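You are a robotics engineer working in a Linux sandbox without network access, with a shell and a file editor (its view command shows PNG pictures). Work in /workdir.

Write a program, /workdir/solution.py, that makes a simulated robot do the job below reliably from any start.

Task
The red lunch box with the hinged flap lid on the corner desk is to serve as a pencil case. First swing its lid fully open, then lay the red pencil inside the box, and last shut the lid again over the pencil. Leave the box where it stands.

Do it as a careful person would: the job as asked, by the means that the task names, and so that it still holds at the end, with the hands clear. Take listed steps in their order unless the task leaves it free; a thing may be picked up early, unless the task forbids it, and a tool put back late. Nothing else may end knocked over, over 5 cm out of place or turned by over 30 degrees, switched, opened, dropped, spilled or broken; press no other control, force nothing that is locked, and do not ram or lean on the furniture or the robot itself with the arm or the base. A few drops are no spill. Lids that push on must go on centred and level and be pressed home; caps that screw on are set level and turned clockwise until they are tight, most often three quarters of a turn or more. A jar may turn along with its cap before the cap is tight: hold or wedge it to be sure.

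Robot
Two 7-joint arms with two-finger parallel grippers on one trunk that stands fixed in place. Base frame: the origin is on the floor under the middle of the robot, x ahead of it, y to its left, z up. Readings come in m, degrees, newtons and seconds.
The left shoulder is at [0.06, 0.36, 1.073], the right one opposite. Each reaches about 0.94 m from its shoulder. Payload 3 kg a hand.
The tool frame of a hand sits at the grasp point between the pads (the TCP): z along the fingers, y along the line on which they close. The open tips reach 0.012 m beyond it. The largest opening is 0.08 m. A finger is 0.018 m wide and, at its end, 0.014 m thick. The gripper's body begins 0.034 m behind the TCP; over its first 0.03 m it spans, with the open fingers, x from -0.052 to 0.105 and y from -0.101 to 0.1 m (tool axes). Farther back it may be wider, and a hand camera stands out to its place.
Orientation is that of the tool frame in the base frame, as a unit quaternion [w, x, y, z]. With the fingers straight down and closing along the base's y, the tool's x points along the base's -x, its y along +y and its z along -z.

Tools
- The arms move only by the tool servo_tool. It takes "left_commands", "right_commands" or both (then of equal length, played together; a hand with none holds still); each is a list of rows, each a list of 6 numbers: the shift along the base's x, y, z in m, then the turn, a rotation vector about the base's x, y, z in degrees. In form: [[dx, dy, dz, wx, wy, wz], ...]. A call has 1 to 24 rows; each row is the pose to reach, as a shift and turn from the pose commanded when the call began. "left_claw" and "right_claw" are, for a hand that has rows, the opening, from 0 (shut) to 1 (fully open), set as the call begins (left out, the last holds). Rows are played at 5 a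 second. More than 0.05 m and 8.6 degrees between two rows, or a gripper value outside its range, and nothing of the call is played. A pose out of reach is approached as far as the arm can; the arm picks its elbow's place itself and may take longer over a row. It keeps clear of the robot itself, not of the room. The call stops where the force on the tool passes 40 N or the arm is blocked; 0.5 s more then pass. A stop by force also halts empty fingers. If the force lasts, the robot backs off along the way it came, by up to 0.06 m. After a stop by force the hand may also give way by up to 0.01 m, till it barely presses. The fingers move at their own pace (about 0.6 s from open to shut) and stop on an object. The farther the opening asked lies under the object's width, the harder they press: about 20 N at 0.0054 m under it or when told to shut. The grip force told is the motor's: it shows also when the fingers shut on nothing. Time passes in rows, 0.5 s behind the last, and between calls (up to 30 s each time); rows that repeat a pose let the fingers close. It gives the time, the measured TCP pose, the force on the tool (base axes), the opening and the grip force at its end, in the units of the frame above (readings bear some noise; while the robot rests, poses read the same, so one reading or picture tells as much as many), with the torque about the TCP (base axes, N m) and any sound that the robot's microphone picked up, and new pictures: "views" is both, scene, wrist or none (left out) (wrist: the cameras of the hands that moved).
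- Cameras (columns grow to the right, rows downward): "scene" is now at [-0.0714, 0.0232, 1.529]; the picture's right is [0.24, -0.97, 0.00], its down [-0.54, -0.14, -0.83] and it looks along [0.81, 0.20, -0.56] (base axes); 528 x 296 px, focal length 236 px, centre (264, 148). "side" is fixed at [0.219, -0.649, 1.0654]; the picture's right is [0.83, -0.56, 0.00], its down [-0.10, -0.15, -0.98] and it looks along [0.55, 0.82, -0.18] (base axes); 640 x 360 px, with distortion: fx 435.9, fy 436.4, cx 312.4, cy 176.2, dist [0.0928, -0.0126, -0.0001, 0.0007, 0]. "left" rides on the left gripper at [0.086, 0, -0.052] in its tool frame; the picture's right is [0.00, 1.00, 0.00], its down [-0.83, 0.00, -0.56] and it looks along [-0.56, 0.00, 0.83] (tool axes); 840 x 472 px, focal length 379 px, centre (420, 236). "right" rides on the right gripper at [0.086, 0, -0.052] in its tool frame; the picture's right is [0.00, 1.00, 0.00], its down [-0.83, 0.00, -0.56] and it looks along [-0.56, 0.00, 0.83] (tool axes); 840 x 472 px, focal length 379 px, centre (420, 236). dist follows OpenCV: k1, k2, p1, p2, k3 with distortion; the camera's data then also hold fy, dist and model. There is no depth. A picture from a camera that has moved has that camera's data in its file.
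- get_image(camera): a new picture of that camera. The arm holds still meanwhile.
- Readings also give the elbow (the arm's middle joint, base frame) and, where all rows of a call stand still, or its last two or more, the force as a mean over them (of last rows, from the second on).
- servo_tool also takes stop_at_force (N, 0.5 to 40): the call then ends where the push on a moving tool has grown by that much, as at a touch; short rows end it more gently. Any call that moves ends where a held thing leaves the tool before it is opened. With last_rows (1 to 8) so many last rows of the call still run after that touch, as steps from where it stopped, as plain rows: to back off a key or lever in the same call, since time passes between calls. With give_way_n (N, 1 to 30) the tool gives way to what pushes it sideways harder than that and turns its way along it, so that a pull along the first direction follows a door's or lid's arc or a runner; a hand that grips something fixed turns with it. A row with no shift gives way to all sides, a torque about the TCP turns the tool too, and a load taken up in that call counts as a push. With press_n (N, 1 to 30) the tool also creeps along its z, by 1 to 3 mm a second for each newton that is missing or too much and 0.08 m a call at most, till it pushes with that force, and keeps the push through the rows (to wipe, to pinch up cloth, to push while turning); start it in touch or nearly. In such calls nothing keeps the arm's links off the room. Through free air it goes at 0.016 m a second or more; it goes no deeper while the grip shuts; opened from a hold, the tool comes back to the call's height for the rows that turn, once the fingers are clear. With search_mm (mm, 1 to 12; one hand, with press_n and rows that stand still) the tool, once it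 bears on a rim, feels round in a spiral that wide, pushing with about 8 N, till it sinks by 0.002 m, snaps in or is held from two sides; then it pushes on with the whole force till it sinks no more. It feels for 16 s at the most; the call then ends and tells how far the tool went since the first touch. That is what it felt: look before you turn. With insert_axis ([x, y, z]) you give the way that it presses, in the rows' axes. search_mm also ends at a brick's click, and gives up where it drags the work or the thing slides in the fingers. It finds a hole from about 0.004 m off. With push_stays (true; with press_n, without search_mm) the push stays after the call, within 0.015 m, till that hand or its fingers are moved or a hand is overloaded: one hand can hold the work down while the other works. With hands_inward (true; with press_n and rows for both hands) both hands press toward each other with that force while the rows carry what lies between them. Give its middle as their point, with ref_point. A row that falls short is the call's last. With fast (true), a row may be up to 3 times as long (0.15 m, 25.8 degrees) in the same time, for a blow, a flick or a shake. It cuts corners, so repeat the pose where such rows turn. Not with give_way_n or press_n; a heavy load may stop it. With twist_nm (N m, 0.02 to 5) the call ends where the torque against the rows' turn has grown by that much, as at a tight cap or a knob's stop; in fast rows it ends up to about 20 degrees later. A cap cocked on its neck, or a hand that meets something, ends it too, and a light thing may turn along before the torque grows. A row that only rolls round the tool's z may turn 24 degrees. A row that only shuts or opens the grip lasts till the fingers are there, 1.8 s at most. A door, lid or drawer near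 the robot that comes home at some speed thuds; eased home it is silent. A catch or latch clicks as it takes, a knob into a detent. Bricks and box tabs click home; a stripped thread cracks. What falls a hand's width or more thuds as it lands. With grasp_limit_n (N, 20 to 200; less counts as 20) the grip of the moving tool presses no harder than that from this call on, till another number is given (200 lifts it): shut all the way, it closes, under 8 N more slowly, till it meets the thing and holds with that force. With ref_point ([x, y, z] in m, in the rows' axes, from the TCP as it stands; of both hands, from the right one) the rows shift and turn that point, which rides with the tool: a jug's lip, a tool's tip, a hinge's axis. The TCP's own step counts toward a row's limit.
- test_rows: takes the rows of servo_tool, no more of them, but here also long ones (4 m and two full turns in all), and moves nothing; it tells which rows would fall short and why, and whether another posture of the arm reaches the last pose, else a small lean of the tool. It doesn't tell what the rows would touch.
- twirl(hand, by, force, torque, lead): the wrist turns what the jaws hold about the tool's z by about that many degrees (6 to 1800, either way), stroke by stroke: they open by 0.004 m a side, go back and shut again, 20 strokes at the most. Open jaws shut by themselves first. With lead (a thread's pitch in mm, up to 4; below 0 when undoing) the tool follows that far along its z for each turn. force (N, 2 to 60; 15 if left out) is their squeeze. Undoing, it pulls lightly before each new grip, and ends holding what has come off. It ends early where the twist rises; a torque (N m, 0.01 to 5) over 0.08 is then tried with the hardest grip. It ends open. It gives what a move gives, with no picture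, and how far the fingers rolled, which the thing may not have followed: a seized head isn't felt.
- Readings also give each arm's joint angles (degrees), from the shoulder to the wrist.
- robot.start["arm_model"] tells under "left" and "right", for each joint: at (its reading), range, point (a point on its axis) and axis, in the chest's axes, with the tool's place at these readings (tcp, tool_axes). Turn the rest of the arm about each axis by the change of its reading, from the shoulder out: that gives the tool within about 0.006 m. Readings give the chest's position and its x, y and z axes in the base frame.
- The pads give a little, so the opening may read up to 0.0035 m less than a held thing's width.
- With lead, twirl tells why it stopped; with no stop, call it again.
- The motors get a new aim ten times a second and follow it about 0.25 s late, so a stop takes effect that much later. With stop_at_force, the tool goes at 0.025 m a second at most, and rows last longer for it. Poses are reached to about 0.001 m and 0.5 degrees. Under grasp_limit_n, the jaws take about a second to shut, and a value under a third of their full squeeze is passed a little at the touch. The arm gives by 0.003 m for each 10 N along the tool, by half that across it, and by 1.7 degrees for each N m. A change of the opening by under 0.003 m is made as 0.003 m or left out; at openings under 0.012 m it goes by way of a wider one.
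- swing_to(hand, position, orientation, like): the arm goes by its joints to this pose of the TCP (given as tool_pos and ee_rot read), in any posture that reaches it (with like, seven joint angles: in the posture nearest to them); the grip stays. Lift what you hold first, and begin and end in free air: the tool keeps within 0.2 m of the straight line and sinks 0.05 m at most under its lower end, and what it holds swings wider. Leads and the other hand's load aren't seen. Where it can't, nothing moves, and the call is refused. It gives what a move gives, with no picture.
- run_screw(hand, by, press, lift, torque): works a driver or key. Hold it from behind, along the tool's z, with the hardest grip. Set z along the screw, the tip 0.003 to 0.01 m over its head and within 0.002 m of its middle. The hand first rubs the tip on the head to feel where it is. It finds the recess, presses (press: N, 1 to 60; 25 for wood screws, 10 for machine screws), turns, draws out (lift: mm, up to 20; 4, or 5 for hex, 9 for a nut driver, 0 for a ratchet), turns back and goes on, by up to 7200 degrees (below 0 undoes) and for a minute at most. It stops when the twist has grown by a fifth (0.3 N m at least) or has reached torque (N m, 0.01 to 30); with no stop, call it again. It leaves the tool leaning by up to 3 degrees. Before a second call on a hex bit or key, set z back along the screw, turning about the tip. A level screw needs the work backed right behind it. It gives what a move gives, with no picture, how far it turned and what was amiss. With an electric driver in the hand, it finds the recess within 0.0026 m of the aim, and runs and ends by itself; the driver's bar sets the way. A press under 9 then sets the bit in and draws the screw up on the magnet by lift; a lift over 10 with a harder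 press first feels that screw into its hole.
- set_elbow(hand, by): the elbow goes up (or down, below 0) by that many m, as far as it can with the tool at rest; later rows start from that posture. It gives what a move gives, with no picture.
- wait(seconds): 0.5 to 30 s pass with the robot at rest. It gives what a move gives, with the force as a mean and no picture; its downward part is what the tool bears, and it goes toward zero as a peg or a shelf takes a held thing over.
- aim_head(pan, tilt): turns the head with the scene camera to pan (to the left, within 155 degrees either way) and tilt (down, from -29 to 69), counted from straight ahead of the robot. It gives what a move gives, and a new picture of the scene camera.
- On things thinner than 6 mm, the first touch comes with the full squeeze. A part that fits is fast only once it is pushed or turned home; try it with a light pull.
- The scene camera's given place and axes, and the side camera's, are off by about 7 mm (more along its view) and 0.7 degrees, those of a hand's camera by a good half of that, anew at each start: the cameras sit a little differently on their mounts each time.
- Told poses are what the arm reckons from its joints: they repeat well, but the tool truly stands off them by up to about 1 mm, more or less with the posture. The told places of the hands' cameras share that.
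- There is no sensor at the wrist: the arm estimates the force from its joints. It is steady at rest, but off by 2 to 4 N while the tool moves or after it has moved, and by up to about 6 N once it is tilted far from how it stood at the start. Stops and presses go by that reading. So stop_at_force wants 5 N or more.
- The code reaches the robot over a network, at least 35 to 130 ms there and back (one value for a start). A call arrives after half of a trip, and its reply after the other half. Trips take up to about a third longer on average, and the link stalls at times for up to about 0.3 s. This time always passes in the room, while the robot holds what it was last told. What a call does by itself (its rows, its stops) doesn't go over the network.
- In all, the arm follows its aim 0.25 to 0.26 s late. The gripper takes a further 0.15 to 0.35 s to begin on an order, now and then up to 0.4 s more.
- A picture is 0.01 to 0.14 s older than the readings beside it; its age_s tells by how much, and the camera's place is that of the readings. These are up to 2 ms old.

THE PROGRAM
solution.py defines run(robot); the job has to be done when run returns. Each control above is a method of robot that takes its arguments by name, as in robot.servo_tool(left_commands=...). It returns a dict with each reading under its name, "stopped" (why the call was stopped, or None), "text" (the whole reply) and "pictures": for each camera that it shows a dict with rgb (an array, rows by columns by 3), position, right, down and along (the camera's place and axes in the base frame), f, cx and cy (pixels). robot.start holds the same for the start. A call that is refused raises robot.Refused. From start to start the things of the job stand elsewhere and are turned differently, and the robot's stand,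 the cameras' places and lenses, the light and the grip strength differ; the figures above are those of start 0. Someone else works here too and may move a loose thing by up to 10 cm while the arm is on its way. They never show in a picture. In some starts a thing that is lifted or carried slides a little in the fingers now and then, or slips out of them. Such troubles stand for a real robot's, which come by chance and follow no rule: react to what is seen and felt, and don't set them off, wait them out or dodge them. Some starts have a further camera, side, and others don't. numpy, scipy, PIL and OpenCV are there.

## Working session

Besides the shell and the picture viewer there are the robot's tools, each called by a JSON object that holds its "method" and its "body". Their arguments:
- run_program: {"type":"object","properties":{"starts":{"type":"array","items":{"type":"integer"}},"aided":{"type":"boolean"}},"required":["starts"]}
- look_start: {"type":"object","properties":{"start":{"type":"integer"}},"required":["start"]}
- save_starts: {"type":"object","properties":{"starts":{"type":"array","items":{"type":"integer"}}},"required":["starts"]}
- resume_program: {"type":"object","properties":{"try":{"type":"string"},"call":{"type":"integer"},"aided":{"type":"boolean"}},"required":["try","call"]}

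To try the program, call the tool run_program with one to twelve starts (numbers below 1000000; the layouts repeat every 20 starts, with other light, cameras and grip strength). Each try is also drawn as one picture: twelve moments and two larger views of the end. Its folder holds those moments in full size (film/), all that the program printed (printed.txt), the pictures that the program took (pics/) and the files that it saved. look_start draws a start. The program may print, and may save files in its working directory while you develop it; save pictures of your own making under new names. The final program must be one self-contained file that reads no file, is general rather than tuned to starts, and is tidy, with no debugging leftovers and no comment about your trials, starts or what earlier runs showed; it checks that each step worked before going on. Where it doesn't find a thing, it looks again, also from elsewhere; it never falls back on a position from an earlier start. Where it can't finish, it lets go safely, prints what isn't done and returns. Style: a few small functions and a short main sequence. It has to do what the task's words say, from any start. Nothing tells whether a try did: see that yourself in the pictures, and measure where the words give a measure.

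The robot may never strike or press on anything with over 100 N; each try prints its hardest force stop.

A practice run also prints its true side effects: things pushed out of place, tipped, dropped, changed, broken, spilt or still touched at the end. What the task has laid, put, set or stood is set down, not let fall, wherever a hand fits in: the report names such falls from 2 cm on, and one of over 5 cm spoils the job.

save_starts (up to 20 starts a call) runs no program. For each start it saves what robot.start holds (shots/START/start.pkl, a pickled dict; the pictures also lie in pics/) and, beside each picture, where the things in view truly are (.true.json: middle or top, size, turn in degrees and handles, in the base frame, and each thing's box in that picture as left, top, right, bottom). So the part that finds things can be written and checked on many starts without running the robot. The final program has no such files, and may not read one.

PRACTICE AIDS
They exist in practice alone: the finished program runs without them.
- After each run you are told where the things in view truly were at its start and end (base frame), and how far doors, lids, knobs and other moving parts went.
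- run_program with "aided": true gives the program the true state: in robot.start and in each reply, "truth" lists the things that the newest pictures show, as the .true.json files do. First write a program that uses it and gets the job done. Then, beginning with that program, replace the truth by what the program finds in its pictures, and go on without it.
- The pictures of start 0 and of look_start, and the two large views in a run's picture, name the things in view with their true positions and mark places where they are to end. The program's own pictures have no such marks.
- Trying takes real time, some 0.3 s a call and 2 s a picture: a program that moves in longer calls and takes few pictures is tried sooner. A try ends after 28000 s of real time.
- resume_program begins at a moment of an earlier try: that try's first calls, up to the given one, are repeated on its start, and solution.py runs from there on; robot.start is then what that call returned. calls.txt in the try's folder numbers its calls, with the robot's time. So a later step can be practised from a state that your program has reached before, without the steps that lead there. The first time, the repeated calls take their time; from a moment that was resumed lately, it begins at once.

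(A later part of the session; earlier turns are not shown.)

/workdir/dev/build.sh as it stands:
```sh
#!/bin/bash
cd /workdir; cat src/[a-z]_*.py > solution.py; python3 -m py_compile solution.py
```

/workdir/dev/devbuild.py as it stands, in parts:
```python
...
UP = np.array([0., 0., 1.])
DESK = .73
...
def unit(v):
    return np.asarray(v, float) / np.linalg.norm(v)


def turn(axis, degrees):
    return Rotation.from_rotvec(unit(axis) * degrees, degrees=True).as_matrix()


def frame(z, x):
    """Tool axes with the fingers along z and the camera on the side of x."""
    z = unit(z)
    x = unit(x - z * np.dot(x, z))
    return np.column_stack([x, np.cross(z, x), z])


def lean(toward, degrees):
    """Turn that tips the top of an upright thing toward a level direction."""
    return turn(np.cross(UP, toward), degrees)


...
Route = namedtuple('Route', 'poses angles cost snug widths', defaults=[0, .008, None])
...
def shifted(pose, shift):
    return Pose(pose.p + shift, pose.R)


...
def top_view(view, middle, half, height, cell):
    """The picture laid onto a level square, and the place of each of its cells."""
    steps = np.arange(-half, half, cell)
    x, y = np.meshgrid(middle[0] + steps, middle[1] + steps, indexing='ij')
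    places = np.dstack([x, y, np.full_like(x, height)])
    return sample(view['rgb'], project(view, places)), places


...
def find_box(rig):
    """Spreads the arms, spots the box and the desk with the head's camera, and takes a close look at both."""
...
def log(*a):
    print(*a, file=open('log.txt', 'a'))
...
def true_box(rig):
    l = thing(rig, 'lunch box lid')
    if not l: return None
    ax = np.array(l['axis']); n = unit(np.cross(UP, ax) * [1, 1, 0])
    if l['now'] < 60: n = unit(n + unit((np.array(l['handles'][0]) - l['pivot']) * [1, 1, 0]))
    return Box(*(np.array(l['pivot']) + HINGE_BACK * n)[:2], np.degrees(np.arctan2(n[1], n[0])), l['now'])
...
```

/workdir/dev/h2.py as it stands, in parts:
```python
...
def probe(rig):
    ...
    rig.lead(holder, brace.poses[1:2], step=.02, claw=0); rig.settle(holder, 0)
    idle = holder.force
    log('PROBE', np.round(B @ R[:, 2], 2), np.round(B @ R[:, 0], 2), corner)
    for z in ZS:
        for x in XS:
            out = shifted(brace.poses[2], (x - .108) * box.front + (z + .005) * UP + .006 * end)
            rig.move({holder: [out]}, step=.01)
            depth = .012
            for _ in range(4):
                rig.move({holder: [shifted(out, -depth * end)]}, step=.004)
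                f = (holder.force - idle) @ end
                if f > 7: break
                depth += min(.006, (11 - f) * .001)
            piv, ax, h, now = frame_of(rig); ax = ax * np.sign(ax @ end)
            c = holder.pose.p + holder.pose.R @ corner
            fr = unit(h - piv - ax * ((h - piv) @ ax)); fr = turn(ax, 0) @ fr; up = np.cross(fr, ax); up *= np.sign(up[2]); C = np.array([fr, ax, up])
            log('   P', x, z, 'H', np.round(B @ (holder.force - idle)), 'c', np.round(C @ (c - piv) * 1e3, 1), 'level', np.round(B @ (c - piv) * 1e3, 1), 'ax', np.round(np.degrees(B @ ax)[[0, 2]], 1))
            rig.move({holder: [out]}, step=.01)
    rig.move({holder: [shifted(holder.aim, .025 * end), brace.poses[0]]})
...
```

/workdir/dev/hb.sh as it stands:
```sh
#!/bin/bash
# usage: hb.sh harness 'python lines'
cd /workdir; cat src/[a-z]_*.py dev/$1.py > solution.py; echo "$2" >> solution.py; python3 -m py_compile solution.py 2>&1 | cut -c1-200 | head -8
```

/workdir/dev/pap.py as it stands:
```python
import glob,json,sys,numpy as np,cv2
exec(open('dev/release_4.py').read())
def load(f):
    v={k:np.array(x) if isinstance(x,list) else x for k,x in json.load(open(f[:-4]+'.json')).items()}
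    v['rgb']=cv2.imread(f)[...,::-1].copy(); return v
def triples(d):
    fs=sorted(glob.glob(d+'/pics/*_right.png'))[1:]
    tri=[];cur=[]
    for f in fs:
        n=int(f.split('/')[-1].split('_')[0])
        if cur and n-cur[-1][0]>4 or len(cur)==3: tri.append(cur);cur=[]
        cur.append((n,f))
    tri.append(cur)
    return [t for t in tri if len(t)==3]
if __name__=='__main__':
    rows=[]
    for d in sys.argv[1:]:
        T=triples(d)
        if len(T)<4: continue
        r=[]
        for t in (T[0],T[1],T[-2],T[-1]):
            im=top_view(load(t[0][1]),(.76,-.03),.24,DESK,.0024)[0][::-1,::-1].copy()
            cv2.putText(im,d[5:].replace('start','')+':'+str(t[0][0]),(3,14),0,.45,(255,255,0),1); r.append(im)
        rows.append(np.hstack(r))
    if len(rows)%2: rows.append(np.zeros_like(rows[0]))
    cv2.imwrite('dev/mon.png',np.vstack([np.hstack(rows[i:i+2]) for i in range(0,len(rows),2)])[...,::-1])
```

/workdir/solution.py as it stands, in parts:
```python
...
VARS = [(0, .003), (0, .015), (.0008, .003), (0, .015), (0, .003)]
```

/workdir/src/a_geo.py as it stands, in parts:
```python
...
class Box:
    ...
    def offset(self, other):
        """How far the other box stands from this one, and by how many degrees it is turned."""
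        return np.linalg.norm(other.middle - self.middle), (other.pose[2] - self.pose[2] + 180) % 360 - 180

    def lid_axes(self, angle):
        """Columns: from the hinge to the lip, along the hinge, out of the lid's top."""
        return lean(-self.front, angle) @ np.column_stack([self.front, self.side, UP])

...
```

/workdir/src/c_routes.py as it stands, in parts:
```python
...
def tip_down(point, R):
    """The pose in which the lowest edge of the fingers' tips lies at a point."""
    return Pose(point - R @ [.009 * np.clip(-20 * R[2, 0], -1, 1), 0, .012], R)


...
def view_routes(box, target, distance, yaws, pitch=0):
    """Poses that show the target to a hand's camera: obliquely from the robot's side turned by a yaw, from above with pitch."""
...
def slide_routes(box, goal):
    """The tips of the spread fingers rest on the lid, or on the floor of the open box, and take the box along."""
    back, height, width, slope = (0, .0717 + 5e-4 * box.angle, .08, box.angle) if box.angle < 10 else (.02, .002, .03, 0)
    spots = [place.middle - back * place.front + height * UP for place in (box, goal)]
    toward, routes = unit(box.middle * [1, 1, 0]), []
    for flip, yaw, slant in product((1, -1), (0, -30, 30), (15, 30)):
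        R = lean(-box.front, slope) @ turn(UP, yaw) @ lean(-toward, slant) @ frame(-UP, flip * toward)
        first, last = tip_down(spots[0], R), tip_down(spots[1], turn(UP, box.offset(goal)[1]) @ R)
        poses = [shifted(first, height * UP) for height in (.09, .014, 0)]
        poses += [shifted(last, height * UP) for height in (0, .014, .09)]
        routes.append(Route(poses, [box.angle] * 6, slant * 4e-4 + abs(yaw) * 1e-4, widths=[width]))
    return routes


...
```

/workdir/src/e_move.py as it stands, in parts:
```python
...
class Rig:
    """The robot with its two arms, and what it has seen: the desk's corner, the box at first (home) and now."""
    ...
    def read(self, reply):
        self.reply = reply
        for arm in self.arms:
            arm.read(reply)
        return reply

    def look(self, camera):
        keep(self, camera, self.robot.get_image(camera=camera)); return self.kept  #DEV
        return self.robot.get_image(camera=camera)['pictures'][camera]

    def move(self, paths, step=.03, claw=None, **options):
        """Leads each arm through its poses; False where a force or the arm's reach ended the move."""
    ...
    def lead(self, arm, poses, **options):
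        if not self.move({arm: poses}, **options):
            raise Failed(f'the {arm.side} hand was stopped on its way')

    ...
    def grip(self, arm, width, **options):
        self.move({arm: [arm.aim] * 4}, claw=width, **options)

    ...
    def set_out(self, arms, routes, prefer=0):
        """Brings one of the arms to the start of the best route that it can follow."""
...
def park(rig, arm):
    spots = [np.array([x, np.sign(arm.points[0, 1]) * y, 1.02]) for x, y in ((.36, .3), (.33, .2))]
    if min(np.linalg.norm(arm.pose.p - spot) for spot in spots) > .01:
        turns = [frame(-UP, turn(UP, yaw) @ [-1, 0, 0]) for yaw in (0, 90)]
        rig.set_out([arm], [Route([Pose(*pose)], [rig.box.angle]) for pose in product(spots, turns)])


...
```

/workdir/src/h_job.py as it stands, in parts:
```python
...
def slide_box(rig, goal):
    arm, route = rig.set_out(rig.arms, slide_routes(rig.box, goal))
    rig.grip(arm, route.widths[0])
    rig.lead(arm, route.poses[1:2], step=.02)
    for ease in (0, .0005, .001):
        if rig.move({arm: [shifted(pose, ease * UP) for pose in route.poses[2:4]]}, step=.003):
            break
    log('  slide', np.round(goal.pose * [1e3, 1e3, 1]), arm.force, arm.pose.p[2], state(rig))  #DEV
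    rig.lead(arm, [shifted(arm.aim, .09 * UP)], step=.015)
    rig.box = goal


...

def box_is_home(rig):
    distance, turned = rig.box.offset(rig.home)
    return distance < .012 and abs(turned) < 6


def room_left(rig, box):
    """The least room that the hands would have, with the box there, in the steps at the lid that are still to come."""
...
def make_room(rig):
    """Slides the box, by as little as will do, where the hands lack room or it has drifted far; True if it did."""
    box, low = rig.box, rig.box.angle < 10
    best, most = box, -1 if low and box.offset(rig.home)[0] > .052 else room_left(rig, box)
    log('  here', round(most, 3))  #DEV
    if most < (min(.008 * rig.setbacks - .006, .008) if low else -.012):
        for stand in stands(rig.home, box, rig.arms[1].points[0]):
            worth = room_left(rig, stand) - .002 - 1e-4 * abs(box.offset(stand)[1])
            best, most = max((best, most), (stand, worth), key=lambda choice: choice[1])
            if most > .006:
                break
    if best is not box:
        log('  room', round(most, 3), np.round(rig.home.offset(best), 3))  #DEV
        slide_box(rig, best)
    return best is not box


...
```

{"method": "run_program", "body": {"starts": [63003,43003,3], "aided": true}}

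```text
start 63003: the program ran to its end; ended at 325 s after 179 calls; force stops 10, the hardest at 40 N; side effects: none; picture: runs/126_start63003/film.png
truly, at the start (base frame, m): lunch box lid middle [0.768, -0.049, 0.797], turned to -0.0 degrees (shut 0.0, open 105.0); pencil middle [0.788, 0.255, 0.734], turned -168.0 degrees; circuit sketch middle [0.707, 0.214, 0.73], its own corners [[0.599, 0.232, 0.73], [0.681, 0.108, 0.73], [0.814, 0.196, 0.73], [0.733, 0.32, 0.731]], 100% lying open; fleece wrap middle [0.87, -0.411, 0.79], its own corners [[1.167, -0.491, 0.765], [0.685, -0.137, 0.658], [0.789, -0.397, 0.42], [1.068, -0.533, 0.594]], 17% lying open
truly, at the end (base frame, m): lunch box lid middle [0.769, -0.056, 0.797], turned to -0.0 degrees (shut 0.0, open 105.0); pencil middle [0.788, 0.255, 0.734], turned -168.0 degrees
truly, parts that move: lunch box lid turns from 0 (shut) to 105 (open) degrees: -0 at the start, -0 to -0 on the way, -0 at the end; office chair seat turns from 0 (shut) to 360 (open) degrees: -0 at the start, -0 to -0 on the way, -0 at the end

start 43003: the program ran to its end; ended at 332 s after 174 calls; force stops 5, the hardest at 40 N; side effects: none; picture: runs/126_start43003/film.png
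truly, at the start (base frame, m): lunch box lid middle [0.768, -0.049, 0.797], turned to -0.0 degrees (shut 0.0, open 105.0); pencil middle [0.788, 0.255, 0.734], turned -168.0 degrees; circuit sketch middle [0.707, 0.214, 0.73], its own corners [[0.599, 0.232, 0.73], [0.681, 0.108, 0.73], [0.814, 0.196, 0.73], [0.733, 0.32, 0.731]], 100% lying open
truly, at the end (base frame, m): lunch box lid middle [0.766, -0.049, 0.797], turned to -0.0 degrees (shut 0.0, open 105.0); pencil middle [0.788, 0.255, 0.734], turned -168.0 degrees
truly, parts that move: lunch box lid turns from 0 (shut) to 105 (open) degrees: -0 at the start, -0 to -0 on the way, -0 at the end

start 3: the program ran to its end; ended at 326 s after 178 calls; force stops 10, the hardest at 40 N; side effects: none; picture: runs/126_start3/film.png
truly, at the start (base frame, m): lunch box lid middle [0.768, -0.049, 0.797], turned to -0.0 degrees (shut 0.0, open 105.0); pencil middle [0.788, 0.255, 0.734], turned -168.0 degrees
truly, at the end (base frame, m): lunch box lid middle [0.769, -0.054, 0.797], turned to -0.0 degrees (shut 0.0, open 105.0); pencil middle [0.788, 0.255, 0.734], turned -168.0 degrees
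truly, parts that move: lunch box lid turns from 0 (shut) to 105 (open) degrees: -0 at the start, -0 to -0 on the way, -0 at the end; office chair seat turns from 0 (shut) to 360 (open) degrees: -0 at the start, -0 to -0 on the way, -0 at the end
```

```bash
cd /workdir; for f in runs/126_*/log.txt; do echo $f; grep 'RESULT\|!!' $f | cut -c1-70; done
```

```text
runs/126_start3/log.txt
RESULT first [ 0. -1.  1.] None
   !! stopped in row 5 (left hand): the force on the tool passed its l
RESULT out 0 0.003 [ 9.  1. -1.] [2. 4. 4. 4.]
   !! stopped in row 5 (left hand): the force on the tool passed its l
RESULT back 0 0.003 [-2. -4.  3.] [4. 4. 2. 4.]
RESULT out 0 0.015 [ 1. -2. -1.] [0. 0. 1. 0.]
RESULT back 0 0.015 [ 1. -2.  0.] [1. 0. 0. 1.]
RESULT out 0.0008 0.003 [ 3.  0. -1.] [0. 1. 1. 0.]
   !! stopped in row 5 (left hand): the force on the tool passed its l
   !! stopped in row 2 (left hand): the force on the tool passed its l
RESULT back 0.0008 0.003 [-2. -5.  2.] [4. 2. 1. 3.]
   !! stopped in row 5 (left hand): the force on the tool passed its l
   !! stopped in row 1 (left hand): the force on the tool passed its l
   !! stopped in row 2 (left hand): the force on the tool passed its l
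RESULT out 0 0.015 [ 54.   0. -29.] [4. 4. 4. 4.]
   !! stopped in row 5 (left hand): the force on the tool passed its l
RESULT back 0 0.015 [ 7. -3. -0.] [4. 4. 4. 4.]
RESULT out 0 0.003 [ 6. -1. -1.] [1. 2. 1. 1.]
   !! stopped in row 5 (left hand): the force on the tool passed its l
   !! stopped in row 1 (left hand): the force on the tool passed its l
RESULT back 0 0.003 [ 0. -6.  0.] [8. 6. 4. 6.]
runs/126_start43003/log.txt
RESULT first [1. 0. 0.] None
   !! stopped in row 5 (left hand): the force on the tool passed its l
RESULT out 0 0.003 [ 5.  1. -1.] [3. 1. 1. 1.]
RESULT back 0 0.003 [-1.  1.  2.] [1. 2. 0. 1.]
   !! stopped in row 5 (left hand): the force on the tool passed its l
   !! stopped in row 1 (left hand): the force on the tool passed its l
RESULT out 0 0.015 [ 7.  1. -1.] [6. 4. 2. 4.]
   !! stopped in row 5 (left hand): the force on the tool passed its l
RESULT back 0 0.015 [1. 1. 2.] [4. 4. 0. 2.]
RESULT out 0.0008 0.003 [ 5.  4. -3.] [1. 1. 1. 1.]
RESULT back 0.0008 0.003 [ 1. -1.  3.] [2. 2. 0. 1.]
RESULT out 0 0.015 [ 2.  3. -0.] [1. 0. 1. 0.]
RESULT back 0 0.015 [-3.  1.  3.] [1. 1. 0. 1.]
   !! stopped in row 5 (left hand): the force on the tool passed its l
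RESULT out 0 0.003 [ 8.  0. -1.] [1. 1. 1. 1.]
RESULT back 0 0.003 [-1.  0.  2.] [2. 2. 0. 2.]
runs/126_start63003/log.txt
RESULT first [ 0. -1.  0.] None
RESULT out 0 0.003 [ 4.  0. -0.] [0. 1. 1. 0.]
   !! stopped in row 5 (left hand): the force on the tool passed its l
   !! stopped in row 2 (left hand): the force on the tool passed its l
RESULT back 0 0.003 [ 4. -1. -1.] [8. 7. 1. 4.]
   !! stopped in row 5 (left hand): the force on the tool passed its l
RESULT out 0 0.015 [ 5.  4. -1.] [2. 1. 1. 1.]
   !! stopped in row 5 (left hand): the force on the tool passed its l
   !! stopped in row 2 (left hand): the force on the tool passed its l
RESULT back 0 0.015 [ 3. -9.  0.] [4. 4. 2. 4.]
   !! stopped in row 5 (left hand): the force on the tool passed its l
   !! stopped in row 2 (left hand): the force on the tool passed its l
RESULT out 0.0008 0.003 [15. -0. -1.] [2. 1. 0. 1.]
RESULT back 0.0008 0.003 [ 1. -2.  0.] [5. 4. 0. 4.]
RESULT out 0 0.015 [ 2.  1. -0.] [1. 1. 0. 0.]
RESULT back 0 0.015 [ 0. -2.  0.] [2. 1. 1. 2.]
   !! stopped in row 5 (left hand): the force on the tool passed its l
RESULT out 0 0.003 [10.  2. -1.] [4. 3. 2. 3.]
   !! stopped in row 5 (left hand): the force on the tool passed its l
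   !! stopped in row 2 (left hand): the force on the tool passed its l
RESULT back 0 0.003 [ 1. -9.  0.] [6. 7. 7. 7.]
```

```bash
cd /workdir; cat > dev/h8.py <<'E'

def tb(rig):
    rig.set_out([rig.arms[1]], view_routes(rig.box, rig.box.middle, .3, (0,))); rig.look('right')
    rig.box = true_box(rig) or rig.box; park(rig, rig.arms[1])
def touches(rig, width, slant, back, yaw):
    box = rig.box; toward = unit(box.middle * [1, 1, 0]); routes = []
    for flip in (1, -1):
        R = turn(UP, yaw) @ lean(-toward, slant) @ frame(-UP, flip * toward)
        first = tip_down(box.middle - back * box.front + .0717 * UP, R)
        routes.append(Route([shifted(first, h * UP) for h in (.09, .014, 0)], [0] * 3))
    arm, route = rig.set_out(rig.arms, routes)
    rig.grip(arm, width); out = []
    for k in range(6):
        shift = [.002 * (k - 3), .001 * k, 0]
        rig.lead(arm, [shifted(route.poses[1], shift)], step=.02)
        ok = rig.move({arm: [shifted(route.poses[2], shift)] * 3}, step=.003)
        out.append(f'{arm.force[2]:.0f}' if ok else 'X')
    rig.lead(arm, route.poses[:1]); park(rig, arm)
    log('RESULT', arm.side, width, slant, back, yaw, *out)
def run(robot):
    rig = Rig(robot); find_box(rig)
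    for v in VARS:
        touches(rig, *v); tb(rig)
E
bash dev/hb.sh h8 "VARS = [(.08,15,0,0),(.07,15,0,0),(.0,15,0,0),(.08,30,0,0),(.07,30,0,0),(.08,5,0,0),(.07,15,.025,0),(.07,15,-.025,0),(.07,45,0,0)]"
```

```text
(no output)
```

{"method": "run_program", "body": {"starts": [3,0,17], "aided": true}}

```text
start 3: the program crashed; ended at 201 s after 133 calls; force stops 11, the hardest at 40 N; side effects: lunch box was pushed out of place; picture: runs/127_start3/film.png
truly, at the start (base frame, m): lunch box lid middle [0.768, -0.049, 0.797], turned to -0.0 degrees (shut 0.0, open 105.0); pencil middle [0.788, 0.255, 0.734], turned -168.0 degrees
truly, at the end (base frame, m): lunch box lid middle [0.846, -0.069, 0.797], turned to -0.0 degrees (shut 0.0, open 105.0); pencil middle [0.788, 0.255, 0.734], turned -168.0 degrees; lunch box top [0.844, -0.071, 0.734], turned 123.0 degrees
truly, parts that move: lunch box lid turns from 0 (shut) to 105 (open) degrees: -0 at the start, -0 to -0 on the way, -0 at the end; office chair seat turns from 0 (shut) to 360 (open) degrees: -0 at the start, -0 to -0 on the way, -0 at the end
Traceback (most recent call last):
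  File "solution.py", line 1078, in run
    touches(rig, *v); tb(rig)
    ~~~~~~~^^^^^^^^^
  File "solution.py", line 1066, in touches
    arm, route = rig.set_out(rig.arms, routes)
                 ~~~~~~~~~~~^^^^^^^^^^^^^^^^^^
  File "solution.py", line 663, in set_out
    raise Failed('no hand finds a way there')
<run_path>.Failed: no hand finds a way there

start 0: the program ran to its end; ended at 335 s after 226 calls; force stops 20, the hardest at 40 N; side effects: lunch box was pushed out of place; picture: runs/127_start0/film.png
truly, at the start (base frame, m): lunch box lid middle [0.753, -0.151, 0.797], turned to -0.0 degrees (shut 0.0, open 105.0); pencil middle [0.686, 0.051, 0.734], turned -30.0 degrees; circuit sketch middle [0.657, 0.114, 0.73], its own corners [[0.549, 0.132, 0.73], [0.631, 0.008, 0.73], [0.764, 0.096, 0.73], [0.683, 0.22, 0.73]], 100% lying open; memory card box middle [0.769, 0.281, 0.741], turned 20.0 degrees; coaster middle [0.769, 0.281, 0.732], turned 0.0 degrees
truly, at the end (base frame, m): lunch box lid middle [0.838, -0.16, 0.797], turned to -0.0 degrees (shut 0.0, open 105.0); pencil middle [0.686, 0.05, 0.734], turned -30.0 degrees; circuit sketch middle [0.657, 0.114, 0.73], its own corners [[0.549, 0.132, 0.73], [0.631, 0.008, 0.73], [0.764, 0.096, 0.73], [0.683, 0.22, 0.73]], 100% lying open
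truly, parts that move: lunch box lid turns from 0 (shut) to 105 (open) degrees: -0 at the start, -0 to -0 on the way, -0 at the end; office chair seat turns from 0 (shut) to 360 (open) degrees: -0 at the start, -0 to -0 on the way, -0 at the end

start 17: the program crashed; ended at 41 s after 34 calls; force stops 0; side effects: none; picture: runs/127_start17/film.png
truly, at the start (base frame, m): lunch box lid middle [0.837, -0.017, 0.797], turned to -0.0 degrees (shut 0.0, open 105.0); pencil middle [0.678, 0.291, 0.734], turned 18.0 degrees; circuit sketch middle [0.707, 0.214, 0.73], its own corners [[0.599, 0.232, 0.73], [0.681, 0.108, 0.73], [0.814, 0.196, 0.73], [0.733, 0.32, 0.73]], 100% lying open
truly, at the end (base frame, m): lunch box lid middle [0.837, -0.017, 0.797], turned to -0.0 degrees (shut 0.0, open 105.0); pencil middle [0.678, 0.291, 0.734], turned 18.0 degrees; lunch box middle [0.837, -0.02, 0.752], turned -179.0 degrees; timing sketch middle [0.762, -0.018, 0.73], its own corners [[0.741, -0.171, 0.73], [0.891, -0.102, 0.73], [0.782, 0.134, 0.73], [0.633, 0.065, 0.731]], 100% lying open; pen middle [0.971, -0.15, 0.734], turned 0.0 degrees; mug cover middle [0.965, 0.229, 0.834], turned 0.0 degrees; mug middle [0.947, 0.232, 0.773], turned 170.0 degrees; test wire middle [0.934, 0.234, 0.731]; circuit sketch middle [0.707, 0.214, 0.73], its own corners [[0.599, 0.232, 0.73], [0.681, 0.108, 0.73], [0.814, 0.196, 0.73], [0.733, 0.32, 0.73]], 100% lying open; fleece wrap middle [0.87, -0.411, 0.79], its own corners [[1.167, -0.491, 0.765], [0.685, -0.137, 0.658], [0.789, -0.397, 0.42], [1.068, -0.533, 0.594]], 17% lying open; memory card box middle [0.819, 0.381, 0.741], turned 20.0 degrees; coaster middle [0.819, 0.381, 0.732], turned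 0.0 degrees
truly, parts that move: lunch box lid turns from 0 (shut) to 105 (open) degrees: -0 at the start, -0 to -0 on the way, -0 at the end
Traceback (most recent call last):
  File "solution.py", line 1078, in run
    touches(rig, *v); tb(rig)
    ~~~~~~~^^^^^^^^^
  File "solution.py", line 1066, in touches
    arm, route = rig.set_out(rig.arms, routes)
                 ~~~~~~~~~~~^^^^^^^^^^^^^^^^^^
  File "solution.py", line 663, in set_out
    raise Failed('no hand finds a way there')
<run_path>.Failed: no hand finds a way there
```

```bash
cd /workdir; for f in runs/127_*/log.txt; do echo $f; grep 'RESULT' $f | cut -c1-70; done
```

```text
runs/127_start0/log.txt
RESULT right 0.08 15 0 0 5 5 6 4 X 6
RESULT right 0.07 15 0 0 6 6 5 X X X
RESULT right 0.0 15 0 0 4 X X X 5 X
RESULT right 0.08 30 0 0 5 7 X 6 7 8
RESULT right 0.07 30 0 0 8 X X 6 X 7
RESULT right 0.08 5 0 0 X X X 8 7 6
RESULT right 0.07 15 0.025 0 X X 10 10 X X
RESULT right 0.07 15 -0.025 0 5 X 8 6 4 5
RESULT right 0.07 45 0 0 7 9 7 7 8 7
runs/127_start17/log.txt
runs/127_start3/log.txt
RESULT left 0.08 15 0 0 4 6 X X 5 6
RESULT right 0.07 15 0 0 5 5 5 X X 5
RESULT right 0.0 15 0 0 7 5 5 X 6 X
RESULT right 0.08 30 0 0 X X X X 5 5
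RESULT right 0.07 30 0 0 X 5 4 5 5 5
```

```bash
cd /workdir; python3 - <<'E'
s=open('src/h_job.py').read()
s=s.replace("""    for ease in (0, .0005, .001):
        if rig.move({arm: [shifted(pose, ease * UP) for pose in route.poses[2:4]]}, step=.003):
            break
""","""    for _ in range(4):
        if rig.move({arm: route.poses[2:3]}, step=.003) and rig.move({arm: route.poses[3:4]}, step=.012):
            break
""")
s=s.replace("""def box_is_home(rig):
    distance, turned = rig.box.offset(rig.home)
    return distance < .012 and abs(turned) < 6
""","""def box_is_home(rig):
    return rig.box.near(rig.home, .012, 6)
""")
s=s.replace("""            worth = room_left(rig, stand) - .002 - 1e-4 * abs(box.offset(stand)[1])
""","""            worth = -1 if box.near(stand, .005, 3) else room_left(rig, stand) - .002 - 1e-4 * abs(box.offset(stand)[1])
""")
open('src/h_job.py','w').write(s)
s=open('src/a_geo.py').read()
s=s.replace("""    def lid_axes(self, angle):""","""    def near(self, other, metres, degrees):
        distance, turned = self.offset(other)
        return distance < metres and abs(turned) < degrees

    def lid_axes(self, angle):""")
open('src/a_geo.py','w').write(s)
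s=open('src/c_routes.py').read()
s=s.replace("(0, .0717 + 5e-4 * box.angle, .08, box.angle)","(0, .072 + 4e-4 * box.angle, .08, box.angle)")
open('src/c_routes.py','w').write(s)
E
sed -n '/^def make_room/,/^def open_lid/p' src/h_job.py; bash dev/build.sh
```

```text
def make_room(rig):
    """Slides the box, by as little as will do, where the hands lack room or it has drifted far; True if it did."""
    box, low = rig.box, rig.box.angle < 10
    best, most = box, -1 if low and box.offset(rig.home)[0] > .052 else room_left(rig, box)
    log('  here', round(most, 3))  #DEV
    if most < (min(.008 * rig.setbacks - .006, .008) if low else -.012):
        for stand in stands(rig.home, box, rig.arms[1].points[0]):
            worth = -1 if box.near(stand, .005, 3) else room_left(rig, stand) - .002 - 1e-4 * abs(box.offset(stand)[1])
            best, most = max((best, most), (stand, worth), key=lambda choice: choice[1])
            if most > .006:
                break
    if best is not box:
        log('  room', round(most, 3), np.round(rig.home.offset(best), 3))  #DEV
        slide_box(rig, best)
    return best is not box


def open_lid(rig):
```

{"method": "run_program", "body": {"starts": [63003,43003,66006], "aided": true}}

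```text
start 63003: the program ran to its end; ended at 440 s after 240 calls; force stops 1, the hardest at 40 N; side effects: paper r2 was pushed out of place; picture: runs/128_start63003/film.png
truly, at the start (base frame, m): lunch box lid middle [0.768, -0.049, 0.797], turned to -0.0 degrees (shut 0.0, open 105.0); pencil middle [0.788, 0.255, 0.734], turned -168.0 degrees; circuit sketch middle [0.707, 0.214, 0.73], its own corners [[0.599, 0.232, 0.73], [0.681, 0.108, 0.73], [0.814, 0.196, 0.73], [0.733, 0.32, 0.731]], 100% lying open; fleece wrap middle [0.87, -0.411, 0.79], its own corners [[1.167, -0.491, 0.765], [0.685, -0.137, 0.658], [0.789, -0.397, 0.42], [1.068, -0.533, 0.594]], 17% lying open
truly, at the end (base frame, m): lunch box lid middle [0.766, -0.049, 0.797], turned to -0.0 degrees (shut 0.0, open 105.0); pencil middle [0.783, -0.02, 0.738], turned 120.0 degrees
truly, parts that move: lunch box lid turns from 0 (shut) to 105 (open) degrees: -0 at the start, -0 to 105 on the way, -0 at the end; silver first monitor turns from 0 (shut) to 25 (open) degrees: 0 at the start, 0 to 0 on the way, 0 at the end; office chair seat turns from 0 (shut) to 360 (open) degrees: -0 at the start, -0 to -0 on the way, -0 at the end

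start 43003: the program ran to its end; ended at 510 s after 295 calls; force stops 0; side effects: paper r2 was pushed out of place; picture: runs/128_start43003/film.png
truly, at the start (base frame, m): lunch box lid middle [0.768, -0.049, 0.797], turned to -0.0 degrees (shut 0.0, open 105.0); pencil middle [0.788, 0.255, 0.734], turned -168.0 degrees; circuit sketch middle [0.707, 0.214, 0.73], its own corners [[0.599, 0.232, 0.73], [0.681, 0.108, 0.73], [0.814, 0.196, 0.73], [0.733, 0.32, 0.731]], 100% lying open
truly, at the end (base frame, m): lunch box lid middle [0.767, -0.049, 0.797], turned to -0.0 degrees (shut 0.0, open 105.0); pencil middle [0.79, -0.032, 0.738], turned 120.0 degrees
truly, parts that move: lunch box lid turns from 0 (shut) to 105 (open) degrees: -0 at the start, -0 to 105 on the way, -0 at the end; silver first monitor turns from 0 (shut) to 25 (open) degrees: 0 at the start, 0 to 0 on the way, 0 at the end

start 66006: the program ran to its end; ended at 742 s after 435 calls; force stops 1, the hardest at 40 N; side effects: fleece was pushed out of place; picture: runs/128_start66006/film.png
truly, at the start (base frame, m): lunch box lid middle [0.635, -0.111, 0.797], turned to -0.0 degrees (shut 0.0, open 105.0); pencil middle [0.602, 0.185, 0.734], turned 76.0 degrees; circuit sketch middle [0.607, 0.114, 0.73], its own corners [[0.499, 0.132, 0.73], [0.581, 0.008, 0.73], [0.714, 0.096, 0.73], [0.633, 0.22, 0.73]], 100% lying open; lunch box middle [0.638, -0.112, 0.752], turned -104.0 degrees; timing sketch middle [0.662, -0.118, 0.73], its own corners [[0.641, -0.271, 0.73], [0.791, -0.202, 0.73], [0.682, 0.034, 0.73], [0.533, -0.035, 0.731]], 100% lying open; memory card box middle [0.719, 0.281, 0.741], turned 20.0 degrees
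truly, at the end (base frame, m): lunch box lid middle [0.635, -0.112, 0.797], turned to -0.0 degrees (shut 0.0, open 105.0); pencil middle [0.606, -0.111, 0.738], turned 75.0 degrees; circuit sketch middle [0.606, 0.114, 0.73], its own corners [[0.499, 0.132, 0.73], [0.58, 0.009, 0.73], [0.714, 0.096, 0.73], [0.633, 0.22, 0.73]], 100% lying open; lunch box middle [0.637, -0.113, 0.752], turned -105.0 degrees
truly, parts that move: lunch box lid turns from 0 (shut) to 105 (open) degrees: -0 at the start, -0 to 105 on the way, -0 at the end; office chair seat turns from 0 (shut) to 360 (open) degrees: -0 at the start, -0 to -0 on the way, -0 at the end; silver first monitor turns from 0 (shut) to 25 (open) degrees: 0 at the start, 0 to 0 on the way, 0 at the end
Once more: the right arm was stopped on its way.
```

```bash
cd /workdir; for f in runs/128_*/log.txt; do echo $f; grep 'survey\|!!\|here\|room\|slide\|FAILED\|opening' $f | cut -c1-130; done
```

```text
runs/128_start43003/log.txt
  survey [0.95 0.86] [765.  -50.2  30.3  -0.3] [-1.2  0.2 -0.4 -0.3]
  here -0.198
  opening [(6, 'r'), (5, 'r'), (-3, 'l')]
  opening []
  room -0.004 [ 0.045 29.   ]
  slide [724. -68.  59.] [2.9 0.8 4.2] 0.8182 ((-0.0, [0.694, -0.124, 0.775]), (148.0, 0))
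  survey [0.98] [730.3 -63.6  58.   -0.7] [-0.5  1.  -0.2 -0.7]
  opening [(-11, 'r'), (-13, 'r'), (-17, 'l')]
  here -0.008
  opening [(0, 'r'), (-1, 'r'), (-3, 'l')]
  opening []
  room -0.001 [ 0.045 29.   ]
  slide [724. -68.  59.] [1.5 0.2 3.9] 0.8179 ((-0.0, [0.692, -0.126, 0.775]), (149.0, ''))
  survey [0.98] [727.1 -65.7  58.8  -0.7] [-1.2  0.7 -0.4 -0.7]
  opening [(-9, 'l'), (-12, 'r'), (-14, 'l')]
  here -0.006
  opening []
  opening [(-9, 'l'), (-12, 'r'), (-14, 'l')]
  survey [0.99] [725.8 -49.3  58.8  -0.7] [-0.5  0.4 -0.3 -0.7]
  opening [(-6, 'l'), (-9, 'r'), (-10, 'l')]
  here -0.003
  opening [(-6, 'l'), (-9, 'r'), (-10, 'l')]
  survey [0.98] [716.8 -51.3  58.5   2.1] [-0.6  1.  -0.2 -0.5]
  here 0.001
  survey [0.18 0.93 0.93] [716.4 -51.6  58.3 104.8] [-0.5  0.4 -0.2 -0.2]
   refused it found no way there; nothing moved [-24.8 -63.5  52.3 159.6  46.9  76.7  -8.4] [ 82.  60. -72.  72.  51.  73. 102.] [
  survey [0.19 0.94 0.94] [717.2 -51.7  58.2 104.9] [-0.7  0.6 -0.3 -0.1]
  here 0.001
   refused it found no way there; nothing moved [-25.  -63.4  52.5 159.4  46.9  76.9  -8.5] [ 82.  60. -72.  71.  51.  73. 102.] [
  survey [0.98 0.98 0.47] [715.5 -53.1  58.    2. ] [-0.9  0.6 -0.1 -0.6]
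  survey [0.97] [715.6 -52.8  58.2   2.1] [-0.6  0.7  0.  -0.5]
  survey [0.98] [715.  -54.4  58.   -0.5] [ 0.   0.7 -0.  -0.5]
  slide [765. -50.  30.] [0.  0.  5.6] 0.8196 ((-0.0, [0.703, -0.086, 0.775]), (120.0, 0))
  survey [0.97] [763.1 -50.8  29.7  -0. ] [-1.3  0.6 -0.1 -0. ]
runs/128_start63003/log.txt
  survey [0.98 0.91] [766.  -48.8  30.5  -0.2] [ 0.5  0.9 -0.1 -0.2]
  here -0.214
  opening [(-3, 'r'), (-3, 'l'), (-6, 'r')]
  opening []
  room -0.005 [ 0.045 29.   ]
  slide [725. -67.  60.] [1.4 1.1 4.9] 0.8196 ((-0.0, [0.693, -0.125, 0.775]), (148.0, 0))
  survey [0.98] [730.6 -63.3  58.   -0.6] [ 0.4  0.3  0.1 -0.6]
  opening [(-10, 'r'), (-12, 'r'), (-18, 'l')]
  here -0.007
  opening [(-3, 'l'), (-8, 'r'), (-8, 'l')]
  opening []
  room -0.002 [ 0.045 29.   ]
   !! stopped in row 5 (left hand): the force on the tool passed its limit at 40 N (the readings are from after the stop); the com
  slide [725. -67.  60.] [3.  1.1 7. ] 0.8196 ((-0.0, [0.691, -0.127, 0.775]), (148.0, ''))
  survey [0.99] [728.1 -65.5  58.4  -0.5] [ 0.9  0.8  0.1 -0.5]
  opening [(-11, 'r'), (-14, 'l'), (-15, 'r')]
  here -0.008
  opening []
  opening [(-11, 'r'), (-14, 'l'), (-15, 'r')]
  survey [0.97] [727.1 -67.5  59.2   2.1] [ 1.2  0.8 -0.1 -0.5]
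  here 0.001
  survey [0.15 0.92 0.92] [724.6 -70.3  59.3 104.8] [ 1.1  1.4 -0.  -0.2]
  survey [0.37 0.93 0.93] [724.6 -70.2  59.4 104.8] [ 1.2  1.4  0.  -0.2]
  here 0.001
  survey [0.99 0.99 0.4 ] [725.1 -69.9  59.9   1.9] [ 0.8  0.4  0.4 -0.7]
  survey [0.98] [725.2 -69.7  59.8   2.3] [ 1.   0.5  0.3 -0.3]
  survey [0.98] [723.9 -72.1  59.6  -0.4] [ 0.6  0.7  0.3 -0.4]
  slide [766. -49.  31.] [ 0.6 -2.7  5.2] 0.8195 ((-0.0, [0.702, -0.086, 0.775]), (120.0, 0))
  survey [0.98] [763.4 -49.   29.9   0. ] [ 0.7  1.3 -0.1  0. ]
runs/128_start66006/log.txt
  survey [0.87 0.98] [ 638.8 -112.1  165.5    0.4] [-0.5 -0.2  0.   0.4]
  opening [(13, 'l'), (11, 'l'), (11, 'l')]
  here 0.016
  opening [(13, 'l'), (11, 'l'), (11, 'l')]
  survey [0.98] [ 619.6 -117.5  166.2    0.1] [-1.4 -0.6  0.3  0.1]
  opening [(13, 'l'), (11, 'l'), (11, 'l')]
  here 0.016
  opening [(13, 'l'), (11, 'l'), (11, 'l')]
  survey [0.99] [ 627.3 -117.5  169.9    0.3] [-1.2 -0.1  0.1  0.3]
  opening [(13, 'l'), (11, 'l'), (11, 'l')]
  here 0.016
  opening [(13, 'l'), (11, 'l'), (11, 'l')]
  survey [0.98] [ 631.9 -119.3  172.9    0.5] [-0.3 -0.6  0.2  0.5]
  opening [(12, 'l'), (10, 'l'), (9, 'l')]
  here 0.015
  opening [(12, 'l'), (10, 'l'), (9, 'l')]
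   refused it found no way there; nothing moved [ -73.9   59.3   65.3  132.1  -38.4   30.5 -147.7] [-37. -79.  59. 158.  57.  91. 
   refused it found no way there; nothing moved [ -73.9   59.3   65.3  132.1  -38.4   30.5 -147.7] [-51. -74.  56. 159.  53.  86. 
   refused it found no way there; nothing moved [ -73.9   59.3   65.3  132.1  -38.4   30.5 -147.7] [ -37.  -59.   47.  161.   41. 
   refused it found no way there; nothing moved [ -73.9   59.3   65.3  132.1  -38.4   30.5 -147.7] [-34. -56.  44. 162.  38.  70. 
FAILED the right arm was stopped on its way
  survey [0.96] [ 616.6 -125.6  173.9    0.4] [-1.2  0.1  0.1  0.4]
  opening [(13, 'r'), (13, 'l'), (11, 'r')]
  here 0.016
  opening [(13, 'r'), (13, 'l'), (11, 'r')]
  survey [0.97] [ 605.5 -118.1  173.5    0.7] [-1.1 -0.1 -0.1  0.7]
  opening [(13, 'r'), (13, 'l'), (11, 'r')]
  here 0.016
  opening [(13, 'r'), (13, 'l'), (11, 'r')]
   !! stopped in row 2 (right hand): the force on the tool passed its limit at 40 N (the readings are from after the stop); the co
  survey [0.96] [ 609.7 -119.1  176.2    3.1] [-0.5  0.   0.2  0.5]
  here 0.027
  survey [0.29 0.92 0.92] [ 616.7 -120.3  175.4  104.9] [-0.6  0.9 -0.1 -0.1]
  survey [0.1  0.95 0.95] [ 616.5 -120.1  175.5  104.8] [-0.3  0.7  0.  -0.2]
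  here 0.027
  survey [0.99 0.39 0.39] [ 616.7 -119.4  176.7    3.6] [-0.6  0.5 -0.   1. ]
  survey [0.97] [ 616.8 -119.2  176.7    2.9] [-0.7  0.2  0.   0.3]
  survey [0.98] [ 618.2 -119.2  176.8    0.5] [-1.1  0.3  0.1  0.5]
  slide [ 639. -112.  166.] [-1.9 -0.8  5.2] 0.8187 ((-0.0, [0.706, -0.131, 0.775]), (-105.0, 0))
  survey [0.99] [ 638.2 -113.2  165.4    0.4] [-0.9 -0.2 -0.1  0.4]
```

```bash
cd /workdir; python3 - <<'E'
exec(open('dev/pap.py').read().split("if __name__")[0])
rows=[]
for d in ('runs/128_start63003','runs/128_start43003'):
    r=[]
    T=triples(d)
    for t in (T[:5]+T[-3:]):
        im=top_view(load(t[0][1]),(.76,-.03),.24,DESK,.0024)[0][::-1,::-1].copy()
        cv2.putText(im,d[5:].replace('start','')+':'+str(t[0][0]),(3,14),0,.45,(255,255,0),1); r.append(im)
    rows.append(np.hstack(r))
cv2.imwrite('dev/mon.png',np.vstack(rows)[...,::-1])
E
cat runs/128_start66006/log.txt | cut -c1-260 | sed -n 1,90p
```

```text
  plan left 0.03 0.0126
corner [0.503 0.484 0.73 ] [0.50696169 0.49009686 0.73      ]
  plan left 0.03 0
  plan right 0.03 0.0
  plan right 0.03 0.0
  plan right 0.03 0.0
  survey [0.87 0.98] [ 638.8 -112.1  165.5    0.4] [-0.5 -0.2  0.   0.4]
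  plan right 0.03 0
  opening [(13, 'l'), (11, 'l'), (11, 'l')]
  here 0.016
  opening [(13, 'l'), (11, 'l'), (11, 'l')]
  plan left 0.014 0
  check [ 2.  8. 10.]
   off [-0.8  0.1  0.8] [-0.4  0.1  0.1]
  plan right 0.017 0.0
   seat [0.3 0.4 0.1] [ 0.4 -0.   0.1] 0.0602 ((0.0, [0.711, -0.128, 0.775]), (-103.0, 0))
   off [-0.1 -0.1 -0.7] [0.1 0.  0.1]
    0,-0/-0/0/0.0 8,0/-0/-0/-0.0 15,5/1/0/0.0 20,9/7/-0/0.1 28,16/11/-0/0.1 26,18/12/2/0.1 27,20/15/4/0.1 29,21/16/6/0.2 29,20/19/7/0.2 26,19/17/8/0.2 29,20/19/9/0.1 28,20/18/10/0.2 0.0621 ((0.2, [0.708, -0.118, 0.776]), (-99.0, 4))
  plan right 0.029 0
  plan left 0.03 0
  plan right 0.03 0.0
  plan right 0.03 0.0
  plan right 0.03 0.0
  survey [0.98] [ 619.6 -117.5  166.2    0.1] [-1.4 -0.6  0.3  0.1]
  plan right 0.03 0
  opening [(13, 'l'), (11, 'l'), (11, 'l')]
  here 0.016
  opening [(13, 'l'), (11, 'l'), (11, 'l')]
  plan left 0.014 0
  check [ 2.  9. 13.]
   off [0.  0.5 0.3] [-0.2 -0.   0.2]
  plan right 0.018 0.0
   seat [ 0.3 -0.2  0.3] [ 0.1  0.2 -0.1] 0.0595 ((-0.0, [0.692, -0.134, 0.776]), (-102.0, 1))
   off [-0.2  0.6 -0.2] [-0.1  0.1  0. ]
    3,2/0/0/-0.0 8,-0/-1/0/-0.0 15,3/4/0/0.0 22,9/6/-0/0.0 26,13/10/0/0.1 27,19/13/1/0.1 30,22/15/3/0.1 28,21/16/6/0.1 27,22/17/7/0.2 28,22/18/7/0.2 28,22/19/9/0.2 28,22/18/10/0.2 0.0621 ((0.2, [0.689, -0.121, 0.775]), (-97.0, 4))
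  plan right 0.029 0
  plan left 0.03 0
  plan right 0.03 0.0
  plan right 0.03 0.0
  plan right 0.03 0.0
  survey [0.99] [ 627.3 -117.5  169.9    0.3] [-1.2 -0.1  0.1  0.3]
  plan right 0.03 0
  opening [(13, 'l'), (11, 'l'), (11, 'l')]
  here 0.016
  opening [(13, 'l'), (11, 'l'), (11, 'l')]
  plan left 0.014 0
  check [ 2.  8. 10.]
   off [-0.3  0.4  0.3] [-0.1 -0.2 -0.2]
  plan right 0.018 0.0
   seat [-0.3 -0.  -0.4] [ 0.2 -0.3  0.1] 0.0595 ((0.0, [0.7, -0.128, 0.775]), (-99.0, 1))
   off [-0.1  0.4  0.1] [0.1 0.1 0. ]
    3,-3/-0/-0/-0.0 10,-1/1/0/0.0 15,6/4/0/0.0 20,10/6/-0/0.1 26,15/13/0/0.1 27,19/14/3/0.1 27,19/15/5/0.1 28,18/17/6/0.2 26,18/17/7/0.1 28,19/16/8/0.1 28,18/17/9/0.1 27,18/18/10/0.2 0.0621 ((0.2, [0.697, -0.117, 0.776]), (-94.0, 4))
  plan right 0.03 0
  plan left 0.027 0
  plan right 0.03 0.0
  plan right 0.03 0.0
  plan right 0.03 0.0
  survey [0.98] [ 631.9 -119.3  172.9    0.5] [-0.3 -0.6  0.2  0.5]
  plan right 0.03 0
  opening [(12, 'l'), (10, 'l'), (9, 'l')]
  here 0.015
  opening [(12, 'l'), (10, 'l'), (9, 'l')]
  plan left 0.014 0
  check [ 2.  7. 10.]
   off [0.2 0.3 0. ] [ 0.1  0.  -0.1]
  plan right 0.011 0.0
   seat [0.1 0.  0. ] [ 0.3 -0.1  0. ] 0.0598 ((-0.0, [0.706, -0.125, 0.775]), (-95.0, 1))
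   off [-0.  -0.7  0.4] [ 0.2  0.  -0.3]
    4,0/1/0/-0.0 10,-1/1/0/-0.0 15,3/5/0/0.0 22,9/9/-1/0.1 27,13/14/-0/0.1 26,18/14/2/0.1 28,18/16/3/0.1 25,20/19/6/0.2 30,20/20/6/0.2 28,18/20/8/0.2 29,20/21/10/0.2 26,19/20/10/0.2 0.0621 ((0.2, [0.702, -0.114, 0.775]), (-91.0, 4))
  plan right 0.03 0
   refused it found no way there; nothing moved [ -73.9   59.3   65.3  132.1  -38.4   30.5 -147.7] [-37. -79.  59. 158.  57.  91. -18.] [  6.6  52.4  50.8  92.  -53.1  67.8  68.2]
  plan right 0.029 0
   refused it found no way there; nothing moved [ -73.9   59.3   65.3  132.1  -38.4   30.5 -147.7] [-51. -74.  56. 159.  53.  86. -34.] [  6.6  52.4  50.8  92.  -53.1  67.8  68.2]
  plan right 0.025 0
   refused it found no way there; nothing moved [ -73.9   59.3   65.3  132.1  -38.4   30.5 -147.7] [ -37.  -59.   47.  161.   41.   72. -113.] [  6.6  52.4  50.8  92.  -53.1  67.8  68.2]
  plan right 0.024 0
   refused it found no way there; nothing moved [ -73.9   59.3   65.3  132.1  -38.4   30.5 -147.7] [-34. -56.  44. 162.  38.  70. -20.] [  6.6  52.4  50.8  92.  -53.1  67.8  68.2]
  plan right 0.021 0
FAILED the right arm was stopped on its way
  plan left 0.03 0
  plan right 0.03 0.0
  plan right 0.03 0.0
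  plan right 0.03 0.0
  survey [0.96] [ 616.6 -125.6  173.9    0.4] [-1.2  0.1  0.1  0.4]
  plan right 0.03 0
  opening [(13, 'r'), (13, 'l'), (11, 'r')]
  here 0.016
  opening [(13, 'r'), (13, 'l'), (11, 'r')]
  plan right 0.014 0
  check [-2. 13. 23.]
```

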